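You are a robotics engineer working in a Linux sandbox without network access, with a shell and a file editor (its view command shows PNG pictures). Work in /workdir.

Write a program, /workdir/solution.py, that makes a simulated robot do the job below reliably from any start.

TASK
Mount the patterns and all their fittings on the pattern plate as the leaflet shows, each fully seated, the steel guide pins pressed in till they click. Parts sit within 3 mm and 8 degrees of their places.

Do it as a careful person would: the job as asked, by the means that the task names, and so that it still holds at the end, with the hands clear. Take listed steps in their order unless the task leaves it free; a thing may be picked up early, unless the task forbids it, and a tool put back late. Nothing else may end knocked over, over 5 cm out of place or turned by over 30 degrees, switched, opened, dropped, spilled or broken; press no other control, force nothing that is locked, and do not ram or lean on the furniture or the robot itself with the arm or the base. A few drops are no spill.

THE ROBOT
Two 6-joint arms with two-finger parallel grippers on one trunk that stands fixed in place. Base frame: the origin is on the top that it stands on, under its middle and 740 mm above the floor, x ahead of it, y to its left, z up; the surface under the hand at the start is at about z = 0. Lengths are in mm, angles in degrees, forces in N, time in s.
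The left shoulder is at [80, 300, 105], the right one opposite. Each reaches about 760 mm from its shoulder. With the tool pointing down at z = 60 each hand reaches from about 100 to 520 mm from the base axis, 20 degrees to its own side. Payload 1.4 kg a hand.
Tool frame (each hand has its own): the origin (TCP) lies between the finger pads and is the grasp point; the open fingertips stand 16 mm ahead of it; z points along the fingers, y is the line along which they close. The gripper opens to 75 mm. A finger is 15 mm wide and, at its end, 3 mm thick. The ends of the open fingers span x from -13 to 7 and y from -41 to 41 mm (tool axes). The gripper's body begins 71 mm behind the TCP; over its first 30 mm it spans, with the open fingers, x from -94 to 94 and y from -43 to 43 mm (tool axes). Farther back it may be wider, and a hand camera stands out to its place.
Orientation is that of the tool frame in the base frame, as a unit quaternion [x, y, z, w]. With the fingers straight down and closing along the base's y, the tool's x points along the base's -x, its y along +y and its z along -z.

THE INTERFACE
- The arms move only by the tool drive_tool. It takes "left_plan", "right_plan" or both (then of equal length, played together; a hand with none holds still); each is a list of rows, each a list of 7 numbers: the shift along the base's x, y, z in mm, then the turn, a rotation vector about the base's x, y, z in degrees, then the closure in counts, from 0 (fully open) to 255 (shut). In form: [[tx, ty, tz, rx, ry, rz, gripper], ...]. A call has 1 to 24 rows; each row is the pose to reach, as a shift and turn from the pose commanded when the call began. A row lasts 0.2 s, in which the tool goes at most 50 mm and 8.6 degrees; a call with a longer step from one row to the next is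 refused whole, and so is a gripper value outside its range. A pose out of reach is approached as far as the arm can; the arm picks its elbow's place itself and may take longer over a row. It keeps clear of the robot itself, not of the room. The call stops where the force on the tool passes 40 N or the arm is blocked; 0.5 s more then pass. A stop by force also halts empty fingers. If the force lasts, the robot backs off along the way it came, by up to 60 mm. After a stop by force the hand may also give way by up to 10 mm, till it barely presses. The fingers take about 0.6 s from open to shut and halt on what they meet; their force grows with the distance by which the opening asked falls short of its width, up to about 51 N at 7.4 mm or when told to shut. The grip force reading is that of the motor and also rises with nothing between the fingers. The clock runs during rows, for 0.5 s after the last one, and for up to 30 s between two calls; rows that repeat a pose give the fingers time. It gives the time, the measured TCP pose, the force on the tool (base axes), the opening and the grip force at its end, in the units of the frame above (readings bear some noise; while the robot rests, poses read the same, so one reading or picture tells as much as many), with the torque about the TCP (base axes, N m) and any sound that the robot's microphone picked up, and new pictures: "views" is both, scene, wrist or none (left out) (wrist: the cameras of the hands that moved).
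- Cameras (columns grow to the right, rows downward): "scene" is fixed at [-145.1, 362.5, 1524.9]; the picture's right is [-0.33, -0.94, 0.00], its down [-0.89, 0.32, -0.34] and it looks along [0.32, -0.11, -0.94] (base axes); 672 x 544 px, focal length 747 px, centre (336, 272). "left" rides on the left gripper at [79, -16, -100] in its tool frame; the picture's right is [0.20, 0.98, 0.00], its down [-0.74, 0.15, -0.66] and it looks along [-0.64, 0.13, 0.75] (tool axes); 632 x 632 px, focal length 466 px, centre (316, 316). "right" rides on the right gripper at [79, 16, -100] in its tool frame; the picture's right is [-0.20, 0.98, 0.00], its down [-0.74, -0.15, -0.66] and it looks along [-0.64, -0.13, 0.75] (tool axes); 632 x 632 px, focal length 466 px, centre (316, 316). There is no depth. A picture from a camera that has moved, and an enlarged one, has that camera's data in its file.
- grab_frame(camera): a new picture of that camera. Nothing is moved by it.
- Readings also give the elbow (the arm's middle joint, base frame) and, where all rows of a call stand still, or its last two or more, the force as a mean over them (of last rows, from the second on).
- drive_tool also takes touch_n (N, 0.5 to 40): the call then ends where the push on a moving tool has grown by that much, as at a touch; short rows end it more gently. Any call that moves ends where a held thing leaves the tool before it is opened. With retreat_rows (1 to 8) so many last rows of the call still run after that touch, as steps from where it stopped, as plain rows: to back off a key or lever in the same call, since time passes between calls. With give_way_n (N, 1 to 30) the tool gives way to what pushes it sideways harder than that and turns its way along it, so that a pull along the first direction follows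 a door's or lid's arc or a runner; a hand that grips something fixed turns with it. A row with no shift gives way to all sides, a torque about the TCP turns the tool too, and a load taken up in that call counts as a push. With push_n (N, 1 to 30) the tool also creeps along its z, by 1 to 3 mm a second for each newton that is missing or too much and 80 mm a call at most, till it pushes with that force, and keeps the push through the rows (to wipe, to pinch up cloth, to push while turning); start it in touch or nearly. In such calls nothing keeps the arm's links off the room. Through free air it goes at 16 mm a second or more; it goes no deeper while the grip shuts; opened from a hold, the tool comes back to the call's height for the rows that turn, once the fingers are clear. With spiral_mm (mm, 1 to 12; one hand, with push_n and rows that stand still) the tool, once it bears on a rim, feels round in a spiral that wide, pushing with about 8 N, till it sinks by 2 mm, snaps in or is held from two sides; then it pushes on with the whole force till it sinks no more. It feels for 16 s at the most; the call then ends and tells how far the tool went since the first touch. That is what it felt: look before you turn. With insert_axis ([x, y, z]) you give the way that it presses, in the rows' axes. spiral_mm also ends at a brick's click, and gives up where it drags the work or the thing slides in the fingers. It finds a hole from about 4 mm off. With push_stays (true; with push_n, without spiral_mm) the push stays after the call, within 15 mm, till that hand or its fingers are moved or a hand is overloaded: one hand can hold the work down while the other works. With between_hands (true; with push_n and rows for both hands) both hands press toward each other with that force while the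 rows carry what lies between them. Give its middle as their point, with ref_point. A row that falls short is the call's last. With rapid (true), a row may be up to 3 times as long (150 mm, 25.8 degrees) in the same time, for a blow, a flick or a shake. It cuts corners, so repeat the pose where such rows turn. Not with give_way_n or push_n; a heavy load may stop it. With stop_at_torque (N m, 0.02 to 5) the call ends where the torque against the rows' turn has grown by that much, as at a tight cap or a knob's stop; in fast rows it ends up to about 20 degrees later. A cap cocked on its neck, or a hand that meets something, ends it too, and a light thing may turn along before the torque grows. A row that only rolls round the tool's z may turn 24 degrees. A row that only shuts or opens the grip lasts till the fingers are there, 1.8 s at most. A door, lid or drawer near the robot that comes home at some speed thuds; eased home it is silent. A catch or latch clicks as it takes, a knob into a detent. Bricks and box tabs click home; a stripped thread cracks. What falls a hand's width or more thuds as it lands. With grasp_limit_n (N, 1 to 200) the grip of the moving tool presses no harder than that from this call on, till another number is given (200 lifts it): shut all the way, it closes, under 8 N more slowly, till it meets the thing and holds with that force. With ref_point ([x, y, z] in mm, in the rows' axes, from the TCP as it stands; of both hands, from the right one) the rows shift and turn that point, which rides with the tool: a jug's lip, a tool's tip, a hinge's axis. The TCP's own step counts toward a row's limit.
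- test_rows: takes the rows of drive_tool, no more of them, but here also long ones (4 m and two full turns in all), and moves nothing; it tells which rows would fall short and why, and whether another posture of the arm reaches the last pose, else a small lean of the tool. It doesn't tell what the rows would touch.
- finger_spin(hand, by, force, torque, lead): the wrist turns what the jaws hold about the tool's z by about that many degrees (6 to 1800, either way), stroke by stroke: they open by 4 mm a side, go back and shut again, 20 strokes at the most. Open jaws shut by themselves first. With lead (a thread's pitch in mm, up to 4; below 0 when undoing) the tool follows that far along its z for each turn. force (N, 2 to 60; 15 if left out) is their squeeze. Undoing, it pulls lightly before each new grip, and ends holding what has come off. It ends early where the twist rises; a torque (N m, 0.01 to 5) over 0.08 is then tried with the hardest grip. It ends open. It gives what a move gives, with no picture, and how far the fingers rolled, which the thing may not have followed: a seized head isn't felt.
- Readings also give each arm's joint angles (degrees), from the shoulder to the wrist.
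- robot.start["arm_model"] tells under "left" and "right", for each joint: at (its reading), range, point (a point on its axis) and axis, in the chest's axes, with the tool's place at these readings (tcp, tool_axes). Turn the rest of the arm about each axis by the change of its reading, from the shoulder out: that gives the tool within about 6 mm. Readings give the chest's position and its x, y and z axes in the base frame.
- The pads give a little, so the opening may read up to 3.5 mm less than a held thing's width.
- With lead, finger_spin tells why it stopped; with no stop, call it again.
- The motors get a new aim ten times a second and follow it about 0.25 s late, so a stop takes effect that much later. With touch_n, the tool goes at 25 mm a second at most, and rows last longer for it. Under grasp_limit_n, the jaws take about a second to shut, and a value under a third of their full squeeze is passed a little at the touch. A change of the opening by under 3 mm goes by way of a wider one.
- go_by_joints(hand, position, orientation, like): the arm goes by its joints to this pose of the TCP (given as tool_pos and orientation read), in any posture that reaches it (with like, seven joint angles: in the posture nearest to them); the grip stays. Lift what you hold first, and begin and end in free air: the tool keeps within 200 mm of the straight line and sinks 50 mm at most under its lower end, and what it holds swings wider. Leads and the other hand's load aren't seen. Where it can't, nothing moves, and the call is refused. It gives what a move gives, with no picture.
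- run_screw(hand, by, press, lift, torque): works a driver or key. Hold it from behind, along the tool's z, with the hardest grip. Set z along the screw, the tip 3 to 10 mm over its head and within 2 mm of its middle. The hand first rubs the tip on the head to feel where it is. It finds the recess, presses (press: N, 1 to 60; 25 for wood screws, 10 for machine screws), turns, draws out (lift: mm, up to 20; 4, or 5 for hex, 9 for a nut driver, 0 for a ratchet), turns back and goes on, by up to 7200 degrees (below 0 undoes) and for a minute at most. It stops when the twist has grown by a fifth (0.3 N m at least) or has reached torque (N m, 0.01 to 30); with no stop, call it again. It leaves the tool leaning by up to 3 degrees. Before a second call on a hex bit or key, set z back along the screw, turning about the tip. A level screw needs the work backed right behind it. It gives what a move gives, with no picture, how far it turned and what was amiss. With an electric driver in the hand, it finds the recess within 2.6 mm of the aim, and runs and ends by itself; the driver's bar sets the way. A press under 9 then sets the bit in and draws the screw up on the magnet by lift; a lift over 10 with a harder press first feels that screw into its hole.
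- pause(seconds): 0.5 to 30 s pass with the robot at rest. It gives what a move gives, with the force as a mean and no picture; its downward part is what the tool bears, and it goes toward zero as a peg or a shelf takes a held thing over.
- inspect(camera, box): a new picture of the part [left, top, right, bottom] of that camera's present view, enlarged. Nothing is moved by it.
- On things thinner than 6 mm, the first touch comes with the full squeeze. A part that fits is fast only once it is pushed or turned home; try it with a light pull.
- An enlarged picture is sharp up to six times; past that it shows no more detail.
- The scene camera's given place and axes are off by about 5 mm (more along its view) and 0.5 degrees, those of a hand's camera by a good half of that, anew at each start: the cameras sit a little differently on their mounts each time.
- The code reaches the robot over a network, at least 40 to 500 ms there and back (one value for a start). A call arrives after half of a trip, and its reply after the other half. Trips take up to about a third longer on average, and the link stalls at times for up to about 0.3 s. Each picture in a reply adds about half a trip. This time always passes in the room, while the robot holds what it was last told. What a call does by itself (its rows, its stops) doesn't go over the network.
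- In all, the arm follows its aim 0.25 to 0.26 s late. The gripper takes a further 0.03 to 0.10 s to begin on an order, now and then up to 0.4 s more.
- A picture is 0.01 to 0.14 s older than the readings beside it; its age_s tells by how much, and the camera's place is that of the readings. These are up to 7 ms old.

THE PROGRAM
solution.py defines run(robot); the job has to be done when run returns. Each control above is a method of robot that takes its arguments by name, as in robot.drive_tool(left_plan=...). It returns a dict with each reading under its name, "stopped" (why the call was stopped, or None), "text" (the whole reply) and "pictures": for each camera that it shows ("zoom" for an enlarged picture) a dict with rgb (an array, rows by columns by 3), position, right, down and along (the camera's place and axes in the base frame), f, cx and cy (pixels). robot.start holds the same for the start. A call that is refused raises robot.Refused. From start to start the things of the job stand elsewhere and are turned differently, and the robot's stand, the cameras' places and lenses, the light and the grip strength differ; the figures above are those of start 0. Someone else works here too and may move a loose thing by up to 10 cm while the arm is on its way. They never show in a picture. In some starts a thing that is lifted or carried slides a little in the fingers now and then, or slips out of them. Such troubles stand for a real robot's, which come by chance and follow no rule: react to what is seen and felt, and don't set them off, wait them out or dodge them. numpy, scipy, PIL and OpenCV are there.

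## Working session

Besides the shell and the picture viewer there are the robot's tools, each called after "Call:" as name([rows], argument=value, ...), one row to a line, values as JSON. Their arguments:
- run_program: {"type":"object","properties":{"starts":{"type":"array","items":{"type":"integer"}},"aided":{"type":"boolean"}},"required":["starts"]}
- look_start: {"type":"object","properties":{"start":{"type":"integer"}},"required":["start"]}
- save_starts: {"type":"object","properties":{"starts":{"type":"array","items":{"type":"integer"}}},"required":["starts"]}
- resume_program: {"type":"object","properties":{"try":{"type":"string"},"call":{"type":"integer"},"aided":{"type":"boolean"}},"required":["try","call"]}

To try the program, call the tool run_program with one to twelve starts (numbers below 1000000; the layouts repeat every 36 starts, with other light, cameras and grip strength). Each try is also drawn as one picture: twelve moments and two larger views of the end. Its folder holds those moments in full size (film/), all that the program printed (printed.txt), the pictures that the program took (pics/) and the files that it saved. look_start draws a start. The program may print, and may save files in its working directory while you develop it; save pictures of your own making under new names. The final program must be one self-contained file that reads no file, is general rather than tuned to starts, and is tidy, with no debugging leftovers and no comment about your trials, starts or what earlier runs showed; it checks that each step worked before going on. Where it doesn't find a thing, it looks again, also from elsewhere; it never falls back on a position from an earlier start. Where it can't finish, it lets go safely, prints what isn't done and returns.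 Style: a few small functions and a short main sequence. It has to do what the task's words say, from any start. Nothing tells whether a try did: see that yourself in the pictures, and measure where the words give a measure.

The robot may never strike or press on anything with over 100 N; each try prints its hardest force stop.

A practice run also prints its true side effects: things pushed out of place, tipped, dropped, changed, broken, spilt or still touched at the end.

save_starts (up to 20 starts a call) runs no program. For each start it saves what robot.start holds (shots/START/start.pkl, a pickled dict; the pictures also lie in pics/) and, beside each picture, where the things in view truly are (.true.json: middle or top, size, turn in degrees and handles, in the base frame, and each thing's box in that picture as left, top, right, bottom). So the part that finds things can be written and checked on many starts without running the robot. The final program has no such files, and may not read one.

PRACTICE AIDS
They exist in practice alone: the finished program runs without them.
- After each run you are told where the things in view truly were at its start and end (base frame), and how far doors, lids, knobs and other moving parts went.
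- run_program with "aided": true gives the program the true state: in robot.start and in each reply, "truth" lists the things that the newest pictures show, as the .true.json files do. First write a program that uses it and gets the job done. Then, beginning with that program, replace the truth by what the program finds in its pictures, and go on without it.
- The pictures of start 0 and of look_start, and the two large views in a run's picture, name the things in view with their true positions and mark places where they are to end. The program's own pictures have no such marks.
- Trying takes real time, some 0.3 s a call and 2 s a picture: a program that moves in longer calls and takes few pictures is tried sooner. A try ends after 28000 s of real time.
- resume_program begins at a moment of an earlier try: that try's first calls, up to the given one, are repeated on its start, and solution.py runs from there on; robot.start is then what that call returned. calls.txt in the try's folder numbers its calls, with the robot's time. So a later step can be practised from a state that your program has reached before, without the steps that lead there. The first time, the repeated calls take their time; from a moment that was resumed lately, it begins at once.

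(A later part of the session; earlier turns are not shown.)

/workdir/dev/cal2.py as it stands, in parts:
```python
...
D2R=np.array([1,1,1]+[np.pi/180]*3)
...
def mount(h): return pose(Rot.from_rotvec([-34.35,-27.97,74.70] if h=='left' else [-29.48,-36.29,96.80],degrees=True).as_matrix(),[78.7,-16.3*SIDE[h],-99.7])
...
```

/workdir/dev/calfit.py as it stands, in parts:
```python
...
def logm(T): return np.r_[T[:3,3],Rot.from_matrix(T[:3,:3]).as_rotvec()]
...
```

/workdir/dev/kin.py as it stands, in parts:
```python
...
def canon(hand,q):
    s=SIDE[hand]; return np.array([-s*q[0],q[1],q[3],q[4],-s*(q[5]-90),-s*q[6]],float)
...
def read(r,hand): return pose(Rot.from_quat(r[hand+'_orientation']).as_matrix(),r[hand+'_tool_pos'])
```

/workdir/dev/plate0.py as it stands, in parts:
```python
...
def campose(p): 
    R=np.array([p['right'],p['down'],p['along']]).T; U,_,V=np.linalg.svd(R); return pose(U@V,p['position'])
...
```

View /workdir/start0/pics/000_scene.png

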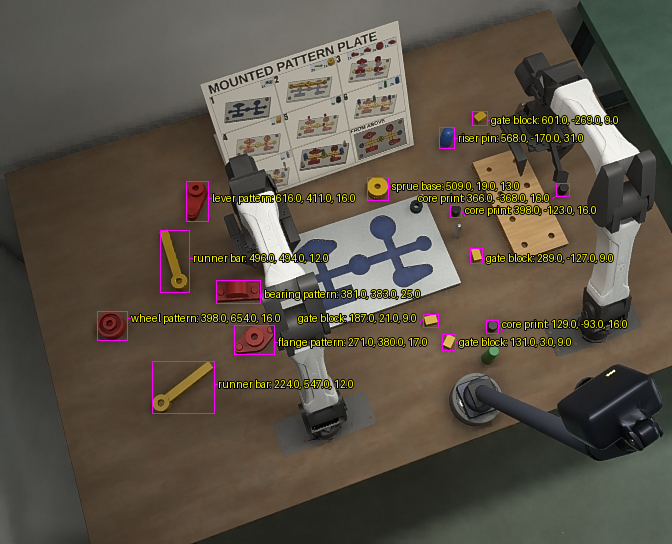

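```bash
cd /workdir; ls shots/0 shots/0/pics; cat mont.py; python3 - <<'E'
import pickle,json
s=pickle.load(open('shots/0/start.pkl','rb')); print(s.keys()); print(s['text'][:3000]); print(json.dumps(s['arm_model'])[:1500])
print(open('shots/0/pics/000_scene.true.json').read()[:1500])
E
cat runs/010_start0/calls.txt | head -20; cat dev/cover.py
```

```text
shots/0:
pics
start.pkl

shots/0/pics:
000_left.json
000_left.png
000_left.true.json
000_right.json
000_right.png
000_right.true.json
000_scene.json
000_scene.png
000_scene.true.json
import sys
from PIL import Image
def mont(files,out,cols=2,scale=1.0):
    ims=[Image.open(f).convert('RGB') for f in files]
    ims=[i.resize((int(i.width*scale),int(i.height*scale)),Image.LANCZOS) for i in ims]
    w=max(i.width for i in ims);h=max(i.height for i in ims)
    rows=(len(ims)+cols-1)//cols
    M=Image.new('RGB',(w*cols,h*rows))
    for k,i in enumerate(ims): M.paste(i,((k%cols)*w,(k//cols)*h))
    M.save(out)
if __name__=='__main__':
    mont(sys.argv[4:],sys.argv[1],int(sys.argv[2]),float(sys.argv[3]))
dict_keys(['stopped', 'text', 'clock', 'left_tool_pos', 'left_orientation', 'left_wrist_force', 'left_wrist_torque', 'left_grip_width', 'left_finger_force', 'left_joint angles', 'left_elbow', 'right_tool_pos', 'right_orientation', 'right_wrist_force', 'right_wrist_torque', 'right_grip_width', 'right_finger_force', 'right_joint angles', 'right_elbow', 'chest position', 'chest axes', 'pictures', 'arm_model'])
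clock: 0.0
left_tool_pos: [392.3, 296.4, 113.4]
left_orientation: [0.0, 1.0, -0.003, -0.02]
left_wrist_force: [0.9, 0.2, 1.0]
left_wrist_torque: [0.01, -0.01, 0.02]
left_grip_width: 75.1
left_finger_force: 0.1
left_joint angles: [0.4, 25.6, 0.0, 76.3, 80.5, 89.6, 0.4]
left_elbow: [195.4, 296.0, 340.6]
right_tool_pos: [399.5, -296.4, 118.7]
right_orientation: [-0.001, 1.0, 0.003, -0.014]
right_wrist_force: [-0.2, 0.8, 0.2]
right_wrist_torque: [0.02, -0.02, -0.02]
right_grip_width: 75.1
right_finger_force: 0.0
right_joint angles: [0.4, 26.6, 0.0, 73.3, 81.6, 89.7, 0.3]
right_elbow: [198.8, -300.0, 337.8]
chest position: [-0.1, 0.0, 105.0]
chest axes: [[1.0, 0.0, 0.0], [0.0, 1.0, 0.0], [0.0, 0.0, 1.0]]
{"left": {"at": [0.36, 25.56, 0.0, 76.29, 80.5, 89.64, 0.4], "range": [[-148.0, 173.0], [-88.0, 118.0], [0.0, 0.0], [2.0, 175.0], [-88.0, 88.0], [2.0, 178.0], [-118.0, 118.0]], "point": [[60.0, 300.0, -40.9], [80.0, 299.9, 0.0], [80.0, 299.9, 0.0], [193.9, 299.1, 238.2], [446.0, 297.6, 246.7], [482.4, 297.4, 171.1], [441.5, 297.4, 137.4]], "axis": [[0.0, 0.0, -1.0], [0.0062, 1.0, 0.0], [0.0, 0.0, 0.0], [0.0062, 1.0, 0.0], [0.0062, 1.0, 0.0], [0.9991, -0.0062, -0.0409], [0.0409, 0.006, 0.9991]], "slides": [false, false, false, false, false, false, false], "tcp": [392.2, 296.6, 8.4], "tool_axes": [[-0.9992, -0.0007, 0.0409], [-0.001, 1.0, -0.006], [-0.0409, -0.006, -0.9991]]}, "right": {"at": [0.38, 26.61, 0.0, 73.34, 81.6, 89.67, 0.29], "range": [[-148.0, 173.0], [-88.0, 118.0], [0.0, 0.0], [2.0, 175.0], [-88.0, 88.0], [2.0, 178.0], [-118.0, 118.0]], "point": [[60.0, -300.0, -40.9], [80.0, -299.8, 0.0], [80.0, -299.8, 0.0], [198.2, -299.1, 236.1], [449.9, -297.4, 252.8], [487.4, -297.1, 177.8], [447.0, -297.2, 143.6]], "axis": [[0.0, 0.0, 1.0], [-0.0067, 1.0, 0.0], [0.0, 0.0,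 0.0], [-0.0067, 1.0, 0.0], [-0.0067, 1.0, 0.0], [-0.9996, -0.0067, 0.0271], [-0.0271, 0.0056, -0.9996]], "slides": [false, false, false, false, false, false, false], "tcp": [399.4, -296.5, 13.8], "tool_axes": [[-0.9996, -0.0017, 0.0271], [-0.0015, 1.0, 0.0057], [-0.0271, 0.0056, -0.9996]]}}
{"time_s": 0.0, "things": [{"name": "flange pattern", "centre": [271.0, 380.0, 17.0], "size": [96.0, 52.0, 34.0], "yaw": 100.0, "tilt": 0, "foot_top_z": [0.0, 34.0], "box": [234, 325, 274, 354]}, {"name": "wheel pattern", "centre": [398.0, 654.0, 16.0], "size": [56.0, 56.0, 31.0], "yaw": 43.0, "tilt": 0, "foot_top_z": [0.0, 31.0], "box": [97, 311, 127, 340]}, {"name": "bearing pattern", "centre": [381.0, 383.0, 25.0], "size": [92.0, 36.0, 50.0], "yaw": 74.0, "tilt": 0, "foot_top_z": [0.0, 50.0], "box": [216, 280, 260, 303]}, {"name": "lever pattern", "centre": [616.0, 411.0, 16.0], "size": [89.0, 44.0, 31.0], "yaw": 152.0, "tilt": 0, "foot_top_z": [0.0, 31.0], "box": [186, 181, 208, 221]}, {"name": "sprue base", "centre": [509.0, 19.0, 13.0], "size": [46.0, 46.0, 25.0], "yaw": 135.0, "tilt": 0, "foot_top_z": [0.0, 25.0], "box": [367, 177, 388, 200]}, {"name": "runner bar", "centre": [224.0, 547.0, 12.0], "size": [141.0, 34.0, 23.0], "yaw": 110.0, "tilt": 0, "foot_top_z": [0.0, 23.0], "box": [152, 361, 214, 413]}, {"name": "runner bar", "centre": [496.0, 494.0, 12.0], "size": [141.0, 34.0, 23.0], "yaw": -180.0, "tilt": 0, "foot_top_z": [0.0, 23.0], "box": [160, 230, 189, 292]}, {"name": "gate block", "centre": [289.0, -127.0, 9.0], "size": [18.0, 26.0, 18.0], "yaw": -97.0, "tilt": 0, "foot_top_z": [0.0, 18.0], "box": [470, 248, 482, 263]}, {"name": "gate block", "centre": [131.0, 3.0, 9.0], "size": [18.0, 26.0, 18.0], "yaw": -137.0, "tilt": 0, "foot_top_z": [0.0, 18.0], "box":
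1 1.8 s go_by_joints
2 3.2 s go_by_joints
3 3.4 s inspect
4 5.1 s go_by_joints
5 5.2 s inspect
6 7.3 s go_by_joints
7 7.5 s inspect
8 9.4 s go_by_joints
9 9.6 s inspect
10 11.3 s go_by_joints
11 11.5 s inspect
12 13.0 s go_by_joints
13 13.2 s inspect
14 14.5 s go_by_joints
15 14.8 s inspect
16 16.0 s go_by_joints
17 16.2 s inspect
18 17.6 s go_by_joints
19 17.8 s inspect
20 19.9 s go_by_joints
import sys; sys.path.insert(0,'/workdir/dev')
from cal2 import *
def vis(h,a,G):
    C=fk(h,a)@mount(h); q=(G-C[:3,3])@C[:3,:3]; u=316+466*q[:,:2]/np.maximum(q[:,2:],1)
    if h=='right': u[:,0]=632-u[:,0]
    m=np.ones((632,632),np.uint8)
    cv2.fillPoly(m,[np.array([[0,370],[180,215],[200,235],[125,600],[410,555],[425,290],[455,270],[632,490],[632,632],[0,632]])],0)
    ok=(u>15).all(1)&(u<617).all(1)&(q[:,2]>50); i=u.clip(0,631).astype(int); d=np.linalg.norm(q,axis=1)
    return ok&(m[i[:,1],i[:,0]]>0)&(d<620)&((C[2,3])/d>.5)
if __name__=='__main__':
  x,y=np.meshgrid(np.arange(-80,740,10),np.arange(-720,820,10)); G=np.c_[x.ravel(),y.ravel(),20+0*x.ravel()]
  r=np.hypot(G[:,0]-60,G[:,1]-300); need=(r>70)&(r<700)&(G[:,1]>-40)&(G[:,1]<790)
  rng=np.random.default_rng(0); C=[]
  for k in range(6000):
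    a=np.array([0,rng.uniform(-30,45),rng.uniform(30,120),rng.uniform(50,82),rng.uniform(-50,50),rng.uniform(-110,110)]).round(-1)
    T=fk('left',a)
    if T[2,3]<170 or (T@[88,0,-112,1])[2]<200 or T[0,3]>520 or T[0,3]<200 or (T@[88,0,-112,1])[0]<180 or a[3]>82: continue
    Gp=np.array([[60+rr*np.cos(t),300+rr*np.sin(t),20] for rr in range(80,700,40) for t in np.radians(np.arange(-90,90,3))]); v=vis('left',a,Gp).reshape(-1,60).sum(1)*3
    C.append((a,v))
  rr=np.arange(80,700,40); print(rr)
  for name,sel in [('near',rr<330),('far',rr>330),('all',rr>0)]:
    for a,v in sorted(C,key=lambda c:-np.minimum(c[1][sel],70).sum()-3*c[1][sel].min())[:5]: print(name,a,v,fk('left',a)[:3,3],(fk('left',a)@mount('left'))[:3,3])
```

```bash
cd /workdir; python3 - <<'E'
import pickle,sys
sys.path.insert(0,'dev')
from cal2 import *
np.set_printoptions(precision=3)
for k in range(0,24,2):
    s=pickle.load(open(f'shots/{k}/start.pkl','rb'))
    if k==0:
        print({a:b for a,b in s.items() if a.startswith('left')}); print({a:b for a,b in s['pictures']['left'].items() if a!='rgb'})
    o=[]
    for h in SIDE:
        p=s['pictures'][h]; q=canon(h,s['arm_model'][h]['at'])
        o.append(np.r_[logm(np.linalg.inv(fk(h,q)@mount(h))@campose(p))/D2R,p['f']])
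    print(k,*o, np.array(s['left_tool_pos'])-fk('left',canon('left',s['arm_model']['left']['at']))[:3,3])
E
```

```text
{'left_tool_pos': [392.3, 296.4, 113.4], 'left_orientation': [0.0, 1.0, -0.003, -0.02], 'left_wrist_force': [0.9, 0.2, 1.0], 'left_wrist_torque': [0.01, -0.01, 0.02], 'left_grip_width': 75.1, 'left_finger_force': 0.1, 'left_joint angles': [0.4, 25.6, 0.0, 76.3, 80.5, 89.6, 0.4], 'left_elbow': [195.4, 296.0, 340.6]}
{'position': array([317.6, 280. , 216. ]), 'right': array([-0.203,  0.979,  0.003]), 'down': array([0.764, 0.157, 0.626]), 'along': array([ 0.612,  0.129, -0.78 ]), 'f': 466.3, 'cx': 316.0, 'cy': 316.0, 'age_s': 0.037}
0 [ -0.78   -0.306   0.044  -0.073  -0.002   0.023 466.3  ] [  0.376   0.8    -0.032  -0.021   0.065   0.061 466.3  ] [ 0.126 -0.161  0.115]
2 [  0.683   0.176   0.556   0.096  -0.05   -0.071 466.3  ] [ -0.052  -0.183  -0.546   0.062  -0.043  -0.042 466.3  ] [-0.056 -0.112  0.242]
4 [  0.674   0.147   0.349   0.038   0.06   -0.03  466.3  ] [ -0.432  -0.152  -0.694   0.073   0.088  -0.025 466.3  ] [0.009 0.167 0.032]
6 [ -0.159  -1.141  -0.143   0.034   0.019   0.019 466.3  ] [ -0.206   0.616   0.146   0.033   0.042   0.05  466.3  ] [ 0.097  0.16  -0.139]
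8 [  0.475   0.002   0.219  -0.033   0.049   0.009 466.3  ] [ -0.355   0.301  -0.393   0.001   0.089   0.028 466.3  ] [ 0.18   0.013 -0.009]
10 [  0.108   0.331   0.653  -0.051   0.015   0.046 466.3  ] [  0.343  -0.017  -0.488  -0.013   0.048   0.112 466.3  ] [ 0.135 -0.044 -0.092]
12 [ -0.836   0.06    0.569  -0.004   0.037   0.013 466.3  ] [  0.608   0.353  -0.29    0.034   0.059   0.042 466.3  ] [ 0.068 -0.154 -0.041]
14 [  0.376   0.653   0.993  -0.064  -0.037   0.068 466.3  ] [  0.025  -0.345  -0.836  -0.042   0.018   0.097 466.3  ] [-0.117 -0.098 -0.08 ]
16 [ -0.531   0.07    0.325  -0.003  -0.053   0.014 466.3  ] [  0.565   0.434  -0.255  -0.015  -0.015   0.064 466.3  ] [ 0.079 -0.056  0.048]
18 [  0.288  -0.932  -0.186  -0.028  -0.005  -0.008 466.3  ] [ -0.482   0.607  -0.002  -0.023   0.042   0.049 466.3  ] [-0.076 -0.033 -0.069]
20 [ -0.552  -0.998  -0.207   0.086  -0.074  -0.027 466.3  ] [ -0.01    0.75    0.252   0.069  -0.07    0.013 466.3  ] [ 0.03  -0.053  0.138]
22 [  0.279   0.245   1.     -0.001   0.004   0.021 466.3  ] [  0.291  -0.334  -0.745   0.001   0.019   0.028 466.3  ] [-0.032  0.213  0.078]
```

```bash
cd /workdir; python3 - <<'E'
import json,glob,numpy as np
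rows=[]
for k in range(24):
    seen={}
    for f in glob.glob(f'shots/{k}/pics/*.true.json'):
        for t in json.load(open(f))['things']: seen[(t['name'],tuple(t['centre']))]=t
    for (n,c),t in seen.items():
        r=min(np.hypot(c[0]-60,c[1]-300),np.hypot(c[0]-60,c[1]+300)); rows.append((r,k,n,c,t['yaw'],t['tilt']))
rows.sort(reverse=True)
for r in rows[:32]: print(round(r[0]),r[1:])
print()
for r in rows[-16:]: print(round(r[0]),r[1:])
print(len(rows),[ (t,sum(r[0]>t for r in rows)) for t in (450,500,550,600,650)])
E
```

```text
682 (19, 'riser pin', (673.0, 1.0, 31.0), -96.0, 0)
676 (13, 'runner bar', (619.0, 681.0, 12.0), -165.0, 0)
672 (19, 'wheel pattern', (613.0, 681.0, 16.0), -9.0, 0)
663 (10, 'runner bar', (603.0, 680.0, 12.0), 32.0, 0)
658 (22, 'sprue base', (676.0, -531.0, 13.0), -130.0, 0)
653 (3, 'sprue base', (642.0, -4.0, 13.0), -129.0, 0)
640 (23, 'runner bar', (629.0, 594.0, 12.0), 87.0, 0)
637 (6, 'lever pattern', (696.0, 259.0, 16.0), -65.0, 0)
632 (4, 'runner bar', (537.0, 715.0, 12.0), -131.0, 0)
630 (18, 'sprue base', (637.0, -48.0, 13.0), 125.0, 0)
627 (7, 'lever pattern', (609.0, 603.0, 16.0), 71.0, 0)
619 (7, 'sprue pin', (625.0, 47.0, 41.0), 32.0, 0)
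616 (15, 'gate block', (646.0, -110.0, 9.0), 153.0, 0)
616 (12, 'lever pattern', (674.0, 257.0, 16.0), -165.0, 0)
615 (22, 'core print', (584.0, -621.0, 16.0), 92.0, 0)
613 (16, 'runner bar', (608.0, 574.0, 12.0), 161.0, 0)
612 (17, 'runner bar', (598.0, 591.0, 12.0), -173.0, 0)
610 (7, 'runner bar', (504.0, 718.0, 12.0), -15.0, 0)
609 (1, 'gate block', (637.0, -494.0, 9.0), 96.0, 0)
605 (22, 'riser pin', (658.0, -395.0, 31.0), -15.0, 0)
604 (18, 'runner bar', (500.0, 714.0, 12.0), -141.0, 0)
604 (1, 'gate block', (607.0, -556.0, 9.0), 41.0, 0)
599 (15, 'sprue base', (592.0, 24.0, 13.0), -94.0, 0)
598 (5, 'gate block', (647.0, -186.0, 9.0), 8.0, 0)
596 (16, 'wheel pattern', (449.0, 751.0, 16.0), 50.0, 0)
595 (21, 'lever pattern', (632.0, 136.0, 16.0), -18.0, 0)
594 (1, 'sprue base', (643.0, -413.0, 13.0), 31.0, 0)
594 (7, 'core print', (586.0, -25.0, 16.0), 31.0, 0)
592 (13, 'sprue base', (584.0, 25.0, 13.0), -140.0, 0)
590 (23, 'sprue base', (631.0, -150.0, 13.0), 125.0, 0)
589 (15, 'bearing pattern', (563.0, 607.0, 25.0), 95.0, 0)
589 (5, 'core print', (621.0, -121.0, 16.0), 140.0, 0)

144 (4, 'gate block', (148.0, -186.0, 9.0), 162.0, 0)
144 (1, 'gate block', (196.0, -346.0, 9.0), -30.0, 0)
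143 (16, 'riser pin', (94.0, -161.0, 31.0), 19.0, 0)
140 (10, 'gate block', (197.0, 270.0, 9.0), -96.0, 0)
140 (12, 'gate block', (181.0, -230.0, 9.0), 25.0, 0)
138 (16, 'core print', (102.0, 169.0, 16.0), 67.0, 0)
129 (20, 'bearing pattern', (-34.0, 212.0, 25.0), 15.0, 0)
115 (12, 'core print', (116.0, -200.0, 16.0), 129.0, 0)
113 (7, 'gate block', (155.0, 239.0, 9.0), -137.0, 0)
110 (11, 'gate block', (139.0, -223.0, 9.0), -41.0, 0)
102 (12, 'riser pin', (159.0, -324.0, 31.0), 93.0, 0)
95 (10, 'core print', (148.0, 264.0, 16.0), -148.0, 0)
93 (22, 'core print', (118.0, -227.0, 16.0), -68.0, 0)
89 (20, 'riser pin', (-19.0, -259.0, 31.0), -153.0, 0)
88 (13, 'gate block', (134.0, -252.0, 9.0), 53.0, 0)
82 (8, 'riser pin', (141.0, -312.0, 31.0), -78.0, 0)
384 [(450, np.int64(138)), (500, np.int64(87)), (550, np.int64(51)), (600, np.int64(22)), (650, np.int64(6))]
```

```bash
mkdir -p /workdir/src && cd /workdir && cat > src/a_geom.py <<'E'
"""Mount the patterns and their fittings on the pattern plate, in the leaflet's order.

Lengths are in mm and angles in degrees. A pose is a 4 x 4 matrix; joints are
(yaw, shoulder, elbow, wrist pitch, wrist swing, roll).
"""
from dataclasses import dataclass, field

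import cv2
import numpy as np
from numpy.linalg import inv, norm
from scipy.optimize import least_squares
from scipy.spatial.transform import Rotation

# ---------------------------------------------------------------- geometry

X, Y, Z = 0, 1, 2


def rot(axis, degrees):
    """Rotation matrices about one axis, for any array of angles."""
    angle = np.radians(degrees)
    i, j = (axis + 1) % 3, (axis + 2) % 3
    R = np.zeros(np.shape(angle) + (3, 3))
    R[..., axis, axis] = 1
    R[..., i, i] = R[..., j, j] = np.cos(angle)
    R[..., j, i], R[..., i, j] = np.sin(angle), -np.sin(angle)
    return R


def pose(p=(0, 0, 0), R=np.eye(3)):
    T = np.zeros(np.broadcast_shapes(np.shape(R)[:-2], np.shape(p)[:-1]) + (4, 4))
    T[..., :3, :3], T[..., :3, 3], T[..., 3, 3] = R, p, 1
    return T


def flat(x, y, z=0, yaw=0):
    return pose((x, y, z), rot(Z, yaw))


def lifted(T, dz):
    return pose(np.multiply.outer(dz, (0, 0, 1))) @ T


def apply(T, points):
    return np.asarray(points, float) @ np.swapaxes(T[..., :3, :3], -1, -2) + T[..., None, :3, 3]


def twist(d):
    """The pose of a shift and a rotation vector."""
    d = np.asarray(d, float)
    return pose(d[..., :3], Rotation.from_rotvec(d[..., 3:], degrees=True).as_matrix())


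def untwist(T):
    return np.concatenate([T[..., :3, 3], Rotation.from_matrix(T[..., :3, :3]).as_rotvec(degrees=True)], -1)


def gap(A, B):
    """Shift and turn from pose A to pose B, in the axes they are given in."""
    return untwist(pose(B[..., :3, 3] - A[..., :3, 3], B[..., :3, :3] @ np.swapaxes(A[..., :3, :3], -1, -2)))


def yaw_of(T):
    return np.degrees(np.arctan2(T[0, 1] * -1, T[1, 1]))


# -------------------------------------------------------------- kinematics

SHOULDER, UPPER_ARM, FOREARM, WRIST, HAND = (20, 0, 105), 264, (-60, 0, 245), 74, (44, 0, 166.3)


def links(q):
    """Poses of upper arm, forearm, wrist and tool in the frame of an arm's foot."""
    q = np.asarray(q, float)
    upper = pose(R=rot(Z, q[..., 0])) @ pose(SHOULDER, rot(Y, q[..., 1]))
    fore = upper @ pose((0, 0, UPPER_ARM), rot(Y, q[..., 2]))
    wrist = fore @ pose(FOREARM, rot(Y, q[..., 3]))
    return upper, fore, wrist, wrist @ pose((0, 0, WRIST), rot(X, q[..., 4]) @ rot(Z, q[..., 5])) @ pose(HAND)


def joints_for(T):
    """Joints that put the tool at T, in the frame of an arm's foot; NaN where it is too far."""
    R = T[..., :3, :3]
    w = T[..., :3, 3] - R @ HAND
    yaw = np.degrees(np.arctan2(w[..., 1], w[..., 0]))
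    M = rot(Z, -yaw) @ R
    pitch = np.arctan2(M[..., 0, 2], M[..., 2, 2]) % (2 * np.pi)
    r = np.hypot(w[..., 0], w[..., 1]) - SHOULDER[0] - WRIST * np.sin(pitch)
    z = w[..., 2] - SHOULDER[2] - WRIST * np.cos(pitch)
    fore = norm(FOREARM)
    cosine = (r * r + z * z - UPPER_ARM ** 2 - fore ** 2) / (2 * UPPER_ARM * fore)
    bend = np.arccos(np.where(abs(cosine) < 1, cosine, np.nan))
    shoulder = np.arctan2(r, z) - np.arctan2(fore * np.sin(bend), UPPER_ARM + fore * np.cos(bend))
    elbow = bend + np.arctan2(-FOREARM[0], FOREARM[2])
    swing, roll = np.arcsin(np.clip(-M[..., 1, 2], -1, 1)), np.arctan2(M[..., 1, 0], M[..., 1, 1])
    return np.degrees(np.stack([np.radians(yaw), shoulder, elbow, pitch - shoulder - elbow, swing, roll], -1))


def pointing(yaw, tilt):
    """Fingers down, leaning by tilt toward the heading yaw, and closing across it."""
    return rot(Z, yaw) @ rot(Y, 180 - np.asarray(tilt))
E
cat > dev/exp1.py <<'E'
import sys,time,pickle
exec(open('/workdir/src/a_geom.py').read())
np.set_printoptions(precision=2,suppress=True,linewidth=200)
class A:
    def __init__(s,robot,name):
        s.robot,s.name=robot,name; s.side=1 if name=='left' else -1; s.foot=pose((60,300*s.side,0)); s.note(robot.start); s.grip=0; s.log=[]
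    def note(s,r):
        a=r[s.name+'_joint angles']; q=np.array([-s.side*a[0],a[1],a[3],a[4],s.side*(90-a[5]),-s.side*a[6]])
        s.q=joints_for(pose(np.array(r[s.name+'_tool_pos'])-s.foot[:3,3],links(q)[3][:3,:3])); s.r=r
    def anchor(s,q):
        T=s.foot@links(q)[3]; r=s.robot.go_by_joints(hand=s.name,position=T[:3,3].tolist(),orientation=Rotation.from_matrix(T[:3,:3]).as_quat().tolist()); s.note(r); s.aim=np.array(q,float)
    def go(s,q,n=None,hold=0,tag=None,**kw):
        T0=links(s.aim)[3]; d=gap(T0,links(q)[3])
        if n is None: n=int(max(norm(d[:3])/30,norm(d[3:])/5,abs(q-s.aim).max()/5))+1
        path=np.vstack([np.linspace(s.aim,q,n+1)[1:]]+[q]*hold); rows=np.c_[gap(T0,links(path)[3]),np.full(len(path),s.grip)]
        q0=s.q; a0=s.aim
        r=s.robot.drive_tool(**{s.name+'_plan':rows.tolist()},**kw); s.note(r); s.aim=np.array(q,float)
        s.log.append((tag,a0,s.aim,q0,s.q,r['clock'])); return r
def run(robot):
    t0=time.time(); print('wall',t0); rng=np.random.default_rng(1)
    a=A(robot,'left'); a.anchor(joints_for(pose((330,0,150),pointing(0,0))))
    band=np.array([.2,.45,.6,.4,.3,.3])
    for k in range(10):
        r=rng.uniform(220,440); az=rng.uniform(-40,10); T=pose(rot(Z,az)@[r,0,135],pointing(az+rng.uniform(-80,80),rng.choice([0,0,15])))
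        q=joints_for(T); dn=joints_for(lifted(T,-5))-q
        if np.isnan(q).any() or abs(q[3])>83: continue
        a.go((q+a.aim)/2,tag='far')
        D=np.where(dn<0,-1,1)*np.maximum(abs(dn),band*1.5)
        a.go(q-2.5*D,tag='A'); a.go(q-D+np.sign(D)*band,n=2,tag='B'); e0=gap(links(q-D)[3],links(a.q)[3])
        a.go(a.aim+q-a.q,n=3,tag='C'); e1=gap(T,links(a.q)[3]); lag=a.aim-a.q
        a.go(a.aim,n=1,tag='still'); e2=gap(T,links(a.q)[3])
        a.go(a.aim+joints_for(lifted(T,-7))-a.q,n=4,tag='D'); e3=gap(lifted(T,-7),links(a.q)[3])
        print(k,np.sign(D),'lag',lag,'\n  ',e0[:3],e1[:3],e2[:3],e3[:3])
        for j in range(3):
            T2=pose(np.r_[rng.normal(0,1,2),-7])@T; a.go(a.aim+joints_for(T2)-a.q,n=1,tag='small'); e=gap(T2,links(a.q)[3])[:3]
            amp=np.array([2.0,-1.7,1.45,-1.2,1.,-.8,.6,-.4,.2,0])[:,None]*band; q2=joints_for(T2); T0=links(a.aim)[3]
            rows=np.c_[gap(T0,links(q2+amp)[3]),np.zeros(10)]; a.note(robot.drive_tool(left_plan=rows.tolist())); a.aim=q2
            print('      small',e,'dither',gap(T2,links(a.q)[3])[:3],a.aim-a.q)
    print(a.r['text']); print('wall',time.time(),time.time()-t0,a.r['clock']); pickle.dump(a.log,open('log.pkl','wb'))
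E
cp dev/exp1.py solution.py
```

```text
(no output)
```

Call:
run_program(starts=[0,3,7])

```text
start 0: the program ran to its end; ended at 135 s after 85 calls; force stops 0; side effects: none; picture: runs/011_start0/film.png
truly, at the start (base frame, mm): flange pattern middle [271.0, 380.0, 17.0], turned 100.0 degrees; wheel pattern middle [398.0, 654.0, 16.0], turned 43.0 degrees; bearing pattern middle [381.0, 383.0, 25.0], turned 74.0 degrees; lever pattern middle [616.0, 411.0, 16.0], turned 152.0 degrees; sprue base middle [509.0, 19.0, 13.0], turned 135.0 degrees; runner bar middle [224.0, 547.0, 12.0], turned 110.0 degrees; runner bar middle [496.0, 494.0, 12.0], turned -180.0 degrees; gate block middle [289.0, -127.0, 9.0], turned -97.0 degrees; gate block middle [131.0, 3.0, 9.0], turned -137.0 degrees; gate block middle [601.0, -269.0, 9.0], turned -162.0 degrees; gate block middle [187.0, 21.0, 9.0], turned 173.0 degrees; core print middle [366.0, -368.0, 16.0], turned -62.0 degrees; core print middle [129.0, -93.0, 16.0], turned -13.0 degrees; core print middle [398.0, -123.0, 16.0], turned -45.0 degrees; riser pin middle [568.0, -170.0, 31.0], turned -110.0 degrees; riser pin middle [543.0, -409.0, 31.0], turned -20.0 degrees
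truly, at the end (base frame, mm): flange pattern middle [271.0, 380.0, 17.0], turned 100.0 degrees; wheel pattern middle [398.0, 654.0, 16.0], turned 43.0 degrees; bearing pattern middle [381.0, 383.0, 25.0], turned 74.0 degrees; lever pattern middle [616.0, 411.0, 16.0], turned 152.0 degrees; runner bar middle [224.0, 547.0, 12.0], turned 110.0 degrees; runner bar middle [496.0, 494.0, 12.0], turned -180.0 degrees; gate block middle [289.0, -127.0, 9.0], turned -97.0 degrees; gate block middle [131.0, 3.0, 9.0], turned -137.0 degrees; gate block middle [601.0, -269.0, 9.0], turned -162.0 degrees; gate block middle [187.0, 21.0, 9.0], turned 173.0 degrees; core print middle [366.0, -368.0, 16.0], turned -62.0 degrees; core print middle [129.0, -93.0, 16.0], turned -13.0 degrees; core print middle [398.0, -123.0, 16.0], turned -45.0 degrees; riser pin middle [568.0, -170.0, 31.0], turned -110.0 degrees; riser pin middle [543.0, -409.0, 31.0], turned -20.0 degrees; sprue pin middle [71.0, -59.0, 41.0], turned -89.0 degrees
0.2 ] [-0.89  0.27  0.2 ] [ 0.31  1.57 -0.3 ]
      small [-0.26  0.58 -0.1 ] dither [ 0.14  0.38 -2.  ] [-0.03 -0.09 -0.33  0.35  0.05 -0.06]
      small [ 1.45 -0.3  -0.2 ] dither [ 0.15 -0.7  -0.4 ] [ 0.14 -0.02 -0.07  0.1   0.1   0.11]
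      small [-0.1   0.09  0.8 ] dither [-0.7  -0.71  0.6 ] [ 0.08  0.08  0.04 -0.19 -0.07  0.05]
5 [ 1. -1.  1. -1.  1.  1.] lag [ 0.34 -0.76  0.73 -0.62  0.53  0.41] 
   [-0.11  0.44 -1.86] [-0.16 -0.53  0.6 ] [-0.16 -0.53  0.6 ] [-0.06  0.37  0.1 ]
      small [-0.27  0.08  0.  ] dither [-0.27  0.28 -0.2 ] [ 0.05  0.22 -0.34  0.25  0.15  0.01]
      small [-0.1   0.28 -0.1 ] dither [0.1  0.38 1.  ] [ 0.01  0.05  0.16 -0.16  0.14 -0.03]
      small [-0.16 -0.52  0.5 ] dither [ 0.54  0.18 -0.5 ] [-0.13 -0.18  0.11 -0.02 -0.14 -0.07]
7 [ 1. -1.  1. -1.  1.  1.] lag [ 0.23 -0.39  0.52 -0.62  0.25  0.15] 
   [-0.96 -0.69 -0.96] [-0.37  0.24  1.  ] [-0.37  0.24  1.  ] [-0.07  0.54 -1.2 ]
      small [ 0.25  0.69 -0.3 ] dither [-0.75 -0.11 -0.4 ] [ 0.01  0.14 -0.23  0.09 -0.   -0.15]
      small [ 0.35 -0.82  0.  ] dither [-0.85 -0.82  0.5 ] [ 0.03  0.19 -0.1  -0.09 -0.2  -0.14]
      small [ 0.26 -0.28 -0.2 ] dither [-0.24 -0.38  0.6 ] [ 0.01  0.07  0.05 -0.13 -0.1   0.04]
8 [ 1. -1.  1. -1.  1.  1.] lag [ 0.15 -0.31  0.12  0.    0.38  0.26] 
   [-0.52  0.82 -1.38] [ 0.75 -0.27  0.2 ] [ 0.75 -0.27  0.  ] [-0.05  0.33  0.  ]
      small [-1.2   1.28  0.1 ] dither [ 0.4   0.38 -1.  ] [-0.07 -0.09 -0.1   0.15  0.04  0.21]
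      small [ 0.9  -0.99 -1.3 ] dither [ 0.1  -0.09 -1.2 ] [ 0.04 -0.31  0.2  -0.17  0.1   0.02]
      small [-0.05  0.04 -0.7 ] dither [ 0.05 -0.26  0.  ] [ 0.08 -0.1   0.14 -0.07  0.15  0.16]
clock: 135.3
left_tool_pos: [423.0, 122.5, 128.0]
left_orientation: [0.579, 0.805, -0.076, 0.105]
left_wrist_force: [-2.6, 0.9, -0.9]
left_wrist_torque: [-0.03, 0.0, 0.02]
left_grip_width: 75.1
left_finger_force: 0.0
left_joint angles: [26.0, 27.1, 0.0, 69.2, 73.1, 79.5, -44.4]
left_elbow: [189.5, 237.1, 340.0]
right_tool_pos: [399.6, -296.4, 118.7]
right_orientation: [-0.001, 1.0, 0.003, -0.013]
right_wrist_force: [-0.5, 0.2, 0.0]
right_wrist_torque: [0.05, -0.01, -0.01]
right_grip_width: 75.1
right_finger_force: 0.2
right_joint angles: [0.4, 26.6, 0.0, 73.3, 81.6, 89.7, 0.3]
right_elbow: [198.8, -300.0, 337.8]
left joints allow a turn about the tool's z of: [70.0, -170.0]
chest position: [-0.1, 0.0, 105.0]
chest axes: [[1.0, 0.0, 0.0], [0.0, 1.0, 0.0], [0.0, 0.0, 1.0]]
wall 1797910566.2450342 111.59014964103699 135.3

start 3: the program ran to its end; ended at 130 s after 85 calls; force stops 0; side effects: none; picture: runs/011_start3/film.png
truly, at the start (base frame, mm): flange pattern middle [110.0, 463.0, 17.0], turned 107.0 degrees; wheel pattern middle [114.0, 750.0, 16.0], turned -147.0 degrees; bearing pattern middle [323.0, 541.0, 25.0], turned -98.0 degrees; sprue base middle [642.0, -4.0, 13.0], turned -129.0 degrees; runner bar middle [190.0, 589.0, 12.0], turned -18.0 degrees; runner bar middle [467.0, 609.0, 12.0], turned 161.0 degrees; gate block middle [102.0, -85.0, 9.0], turned 156.0 degrees; gate block middle [146.0, 58.0, 9.0], turned 32.0 degrees; gate block middle [363.0, -203.0, 9.0], turned 2.0 degrees; gate block middle [364.0, -5.0, 9.0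], turned 70.0 degrees; core print middle [445.0, 3.0, 16.0], turned 131.0 degrees; core print middle [253.0, 24.0, 16.0], turned 100.0 degrees; core print middle [459.0, 322.0, 16.0], turned -12.0 degrees; riser pin middle [479.0, 154.0, 31.0], turned 65.0 degrees; sprue pin middle [511.0, -21.0, 41.0], turned -20.0 degrees; guide pin middle [119.0, -5.0, 32.0], turned -67.0 degrees
truly, at the end (base frame, mm): flange pattern middle [110.0, 463.0, 17.0], turned 107.0 degrees; wheel pattern middle [114.0, 750.0, 16.0], turned -147.0 degrees; bearing pattern middle [323.0, 541.0, 25.0], turned -98.0 degrees; lever pattern middle [415.0, 764.0, 16.0], turned 80.0 degrees; sprue base middle [642.0, -4.0, 13.0], turned -129.0 degrees; runner bar middle [190.0, 589.0, 12.0], turned -18.0 degrees; runner bar middle [467.0, 609.0, 12.0], turned 161.0 degrees; gate block middle [102.0, -85.0, 9.0], turned 156.0 degrees; gate block middle [146.0, 58.0, 9.0], turned 32.0 degrees; gate block middle [363.0, -203.0, 9.0], turned 2.0 degrees; gate block middle [364.0, -5.0, 9.0], turned 70.0 degrees; core print middle [445.0, 3.0, 16.0], turned 131.0 degrees; core print middle [253.0, 24.0, 16.0], turned 100.0 degrees; core print middle [459.0, 322.0, 16.0], turned -12.0 degrees; riser pin middle [479.0, 154.0, 31.0], turned 65.0 degrees; sprue pin middle [511.0, -21.0, 41.0], turned -20.0 degrees
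0.19  1.37 -0.2 ] [-0.29  1.27 -0.1 ] [1.11 0.87 0.6 ]
      small [-1.16  0.18 -1.2 ] dither [-0.46  0.38 -1.4 ] [-0.03  0.04 -0.36  0.25  0.05 -0.06]
      small [ 1.25 -0.1  -1.1 ] dither [-0.65 -1.2  -0.8 ] [ 0.19 -0.04 -0.12 -0.03 -0.02 -0.04]
      small [ 0.2   0.59 -0.1 ] dither [-0.5  -0.61 -0.7 ] [ 0.06 -0.04 -0.09 -0.03 -0.07  0.03]
5 [ 1. -1.  1. -1.  1.  1.] lag [ 0.07 -0.21 -0.3   0.15  0.24  0.04] 
   [-0.81  0.04 -1.16] [-0.16  1.27 -1.5 ] [-0.26  0.97 -1.7 ] [ 0.44 -0.33  1.1 ]
      small [-1.17  0.38 -0.2 ] dither [-1.07  0.38 -0.3 ] [ 0.05 -0.09  0.06 -0.33  0.05  0.01]
      small [-0.3   0.38  0.3 ] dither [-0.5   0.18  0.1 ] [-0.01  0.05 -0.04 -0.06 -0.06 -0.15]
      small [-0.66 -0.22  0.1 ] dither [-1.36 -0.22 -1.1 ] [ 0.17 -0.03 -0.2  -0.07  0.08  0.03]
7 [ 1. -1.  1. -1.  1.  1.] lag [ 0.2  -0.47  0.4  -0.42  0.35  0.41] 
   [-1.26 -0.19 -1.86] [0.43 0.14 1.  ] [0.13 0.04 1.  ] [-0.07 -0.66  0.4 ]
      small [-0.45  0.39  0.2 ] dither [ 0.75  0.29 -0.  ] [ 0.03 -0.17  0.18 -0.01  0.1   0.06]
      small [ 0.65 -0.52  0.5 ] dither [ 0.35 -0.72 -0.2 ] [ 0.11  0.04 -0.08  0.15 -0.1   0.04]
      small [-0.44  0.32 -0.2 ] dither [-0.04 -0.38 -0.4 ] [ 0.08 -0.25  0.11 -0.17  0.    0.11]
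8 [ 1. -1.  1. -1.  1.  1.] lag [ 0.27 -0.12 -0.13 -0.05  0.37 -0.02] 
   [-0.32  0.32 -1.98] [-0.75  0.03  0.9 ] [-0.65  0.73  0.9 ] [0.85 0.13 2.8 ]
      small [-0.7   0.18  1.1 ] dither [-0.    0.28 -0.4 ] [ 0.01  0.21 -0.42  0.36  0.14  0.09]
      small [ 1.2  -1.69  0.  ] dither [ 0.1  -0.19 -0.6 ] [ 0.02 -0.01 -0.12  0.13 -0.03 -0.11]
      small [-0.05  0.74 -0.2 ] dither [-0.55  0.24 -0.2 ] [ 0.01 -0.12  0.14 -0.26  0.03  0.09]
clock: 129.8
left_tool_pos: [422.4, 123.0, 127.8]
left_orientation: [0.579, 0.805, -0.076, 0.105]
left_wrist_force: [-5.4, 2.2, -2.6]
left_wrist_torque: [-0.02, -0.05, 0.0]
left_grip_width: 75.0
left_finger_force: 0.0
left_joint angles: [26.0, 27.0, 0.0, 69.5, 73.1, 79.4, -44.4]
left_elbow: [186.3, 239.2, 340.5]
right_tool_pos: [397.9, -296.4, 119.8]
right_orientation: [0.0, 1.0, 0.002, -0.017]
right_wrist_force: [0.4, -0.6, -0.9]
right_wrist_torque: [-0.01, 0.01, -0.02]
right_grip_width: 75.1
right_finger_force: 0.0
right_joint angles: [0.4, 26.6, 0.0, 73.2, 82.1, 89.7, 0.4]
right_elbow: [196.7, -297.9, 342.1]
left joints allow a turn about the tool's z of: [70.0, -170.0]
chest position: [-0.1, 0.2, 105.0]
chest axes: [[1.0, 0.0, 0.0], [0.0, 1.0, 0.0], [0.0, 0.0, 1.0]]
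wall 1797910564.057272 109.3791663646698 129.8

start 7: the program ran to its end; ended at 139 s after 85 calls; force stops 0; side effects: none; picture: runs/011_start7/film.png
truly, at the start (base frame, mm): flange pattern middle [151.0, 487.0, 17.0], turned -134.0 degrees; bearing pattern middle [463.0, 582.0, 25.0], turned -108.0 degrees; lever pattern middle [609.0, 603.0, 16.0], turned 71.0 degrees; sprue base middle [503.0, 41.0, 13.0], turned 77.0 degrees; runner bar middle [125.0, 688.0, 12.0], turned 170.0 degrees; runner bar middle [504.0, 718.0, 12.0], turned -15.0 degrees; gate block middle [155.0, 239.0, 9.0], turned -137.0 degrees; gate block middle [191.0, 125.0, 9.0], turned 15.0 degrees; gate block middle [512.0, 356.0, 9.0], turned -6.0 degrees; gate block middle [180.0, 61.0, 9.0], turned 109.0 degrees; core print middle [193.0, 1.0, 16.0], turned -11.0 degrees; core print middle [586.0, -25.0, 16.0], turned 31.0 degrees; core print middle [217.0, -156.0, 16.0], turned -87.0 degrees; riser pin middle [261.0, 68.0, 31.0], turned -70.0 degrees; riser pin middle [387.0, 54.0, 31.0], turned -6.0 degrees; sprue pin middle [625.0, 47.0, 41.0], turned 32.0 degrees
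truly, at the end (base frame, mm): flange pattern middle [151.0, 487.0, 17.0], turned -134.0 degrees; wheel pattern middle [312.0, 693.0, 16.0], turned -4.0 degrees; bearing pattern middle [463.0, 582.0, 25.0], turned -108.0 degrees; lever pattern middle [609.0, 603.0, 16.0], turned 71.0 degrees; sprue base middle [503.0, 41.0, 13.0], turned 77.0 degrees; runner bar middle [125.0, 688.0, 12.0], turned 170.0 degrees; runner bar middle [504.0, 718.0, 12.0], turned -15.0 degrees; gate block middle [155.0, 239.0, 9.0], turned -137.0 degrees; gate block middle [191.0, 125.0, 9.0], turned 15.0 degrees; gate block middle [512.0, 356.0, 9.0], turned -6.0 degrees; gate block middle [180.0, 61.0, 9.0], turned 109.0 degrees; core print middle [193.0, 1.0, 16.0], turned -11.0 degrees; core print middle [586.0, -25.0, 16.0], turned 31.0 degrees; core print middle [217.0, -156.0, 16.0], turned -87.0 degrees; riser pin middle [261.0, 68.0, 31.0], turned -70.0 degrees; riser pin middle [387.0, 54.0, 31.0], turned -6.0 degrees
.1 ] [-0.89 -0.03 -0.4 ] [-0.39  0.27  3.5 ]
      small [-0.86  0.78 -0.7 ] dither [ 0.74 -0.22 -0.2 ] [-0.02 -0.16  0.15  0.03 -0.14 -0.15]
      small [ 0.75 -0.   -0.6 ] dither [ 0.05 -0.3   0.3 ] [-0.01 -0.1   0.2  -0.19 -0.12  0.05]
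      small [-0.6   0.59  0.8 ] dither [-0.5   0.09 -0.2 ] [-0.   -0.05  0.03 -0.15  0.03  0.06]
5 [ 1. -1.  1. -1.  1.  1.] lag [ 0.17 -0.35  0.08 -0.3   0.34  0.44] 
   [-1.01  0.24 -2.76] [-0.26  0.67  1.  ] [-0.36  0.67  1.  ] [ 0.84 -0.23  2.7 ]
      small [-0.37 -0.42  0.8 ] dither [-0.27 -0.12 -1.7 ] [ 0.01 -0.19 -0.14  0.08 -0.06 -0.03]
      small [-0.4   0.48 -1.4 ] dither [-0.5   0.88 -0.3 ] [-0.03  0.16 -0.27  0.07  0.13  0.03]
      small [-0.76 -0.22 -0.  ] dither [ 0.34 -0.62 -1.2 ] [ 0.09 -0.38  0.22 -0.13  0.07  0.15]
7 [ 1. -1.  1. -1.  1.  1.] lag [ 0.15 -0.52  0.48 -0.55  0.15  0.07] 
   [-0.86  0.11 -0.36] [-0.27 -0.46 -0.2 ] [-0.27 -0.46 -0.2 ] [-0.27 -0.06 -0.2 ]
      small [-0.05  0.29  0.1 ] dither [-0.15  0.19 -0.1 ] [-0.1   0.01 -0.05  0.04 -0.1  -0.17]
      small [ 0.15 -1.12 -0.1 ] dither [-0.05 -0.62  0.1 ] [ 0.07  0.21 -0.17  0.16 -0.1   0.01]
      small [-0.24 -0.08 -0.2 ] dither [-0.14 -0.48  0.6 ] [ 0.1   0.13  0.02 -0.05 -0.    0.04]
8 [ 1. -1.  1. -1.  1.  1.] lag [-0.03 -0.49  0.22 -0.34 -0.03  0.18] 
   [-0.22  1.12 -2.48] [-0.35 -0.07  0.5 ] [-0.35 -0.17  0.3 ] [ 0.55 -0.47  1.9 ]
      small [-0.4   0.58  1.9 ] dither [-0.6   0.68 -0.9 ] [-0.02  0.12 -0.38  0.11  0.03 -0.24]
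      small [ 0.7  -0.99 -1.1 ] dither [ 0.4   0.21 -1.  ] [-0.05 -0.13 -0.04  0.09 -0.    0.02]
      small [1.05 0.64 1.1 ] dither [ 0.05  0.74 -1.5 ] [-0.07 -0.02 -0.31  0.19  0.04 -0.1 ]
clock: 139.3
left_tool_pos: [423.0, 123.5, 126.5]
left_orientation: [0.579, 0.805, -0.076, 0.105]
left_wrist_force: [-2.2, 1.7, -1.9]
left_wrist_torque: [-0.01, -0.02, 0.02]
left_grip_width: 74.9
left_finger_force: 0.1
left_joint angles: [25.9, 27.0, 0.0, 69.8, 72.7, 79.4, -44.6]
left_elbow: [186.4, 240.9, 342.8]
right_tool_pos: [398.1, -297.0, 119.1]
right_orientation: [0.002, 1.0, 0.002, -0.016]
right_wrist_force: [0.0, 1.0, 0.6]
right_wrist_torque: [-0.02, -0.01, 0.04]
right_grip_width: 75.1
right_finger_force: 0.1
right_joint angles: [0.3, 26.6, 0.0, 73.4, 81.9, 89.8, 0.5]
right_elbow: [196.9, -299.4, 342.9]
left joints allow a turn about the tool's z of: [70.0, -170.0]
chest position: [-0.1, -0.1, 105.0]
chest axes: [[1.0, 0.0, 0.0], [0.0, 1.0, 0.0], [0.0, 0.0, 1.0]]
wall 1797910566.5568786 111.87535881996155 139.3
```

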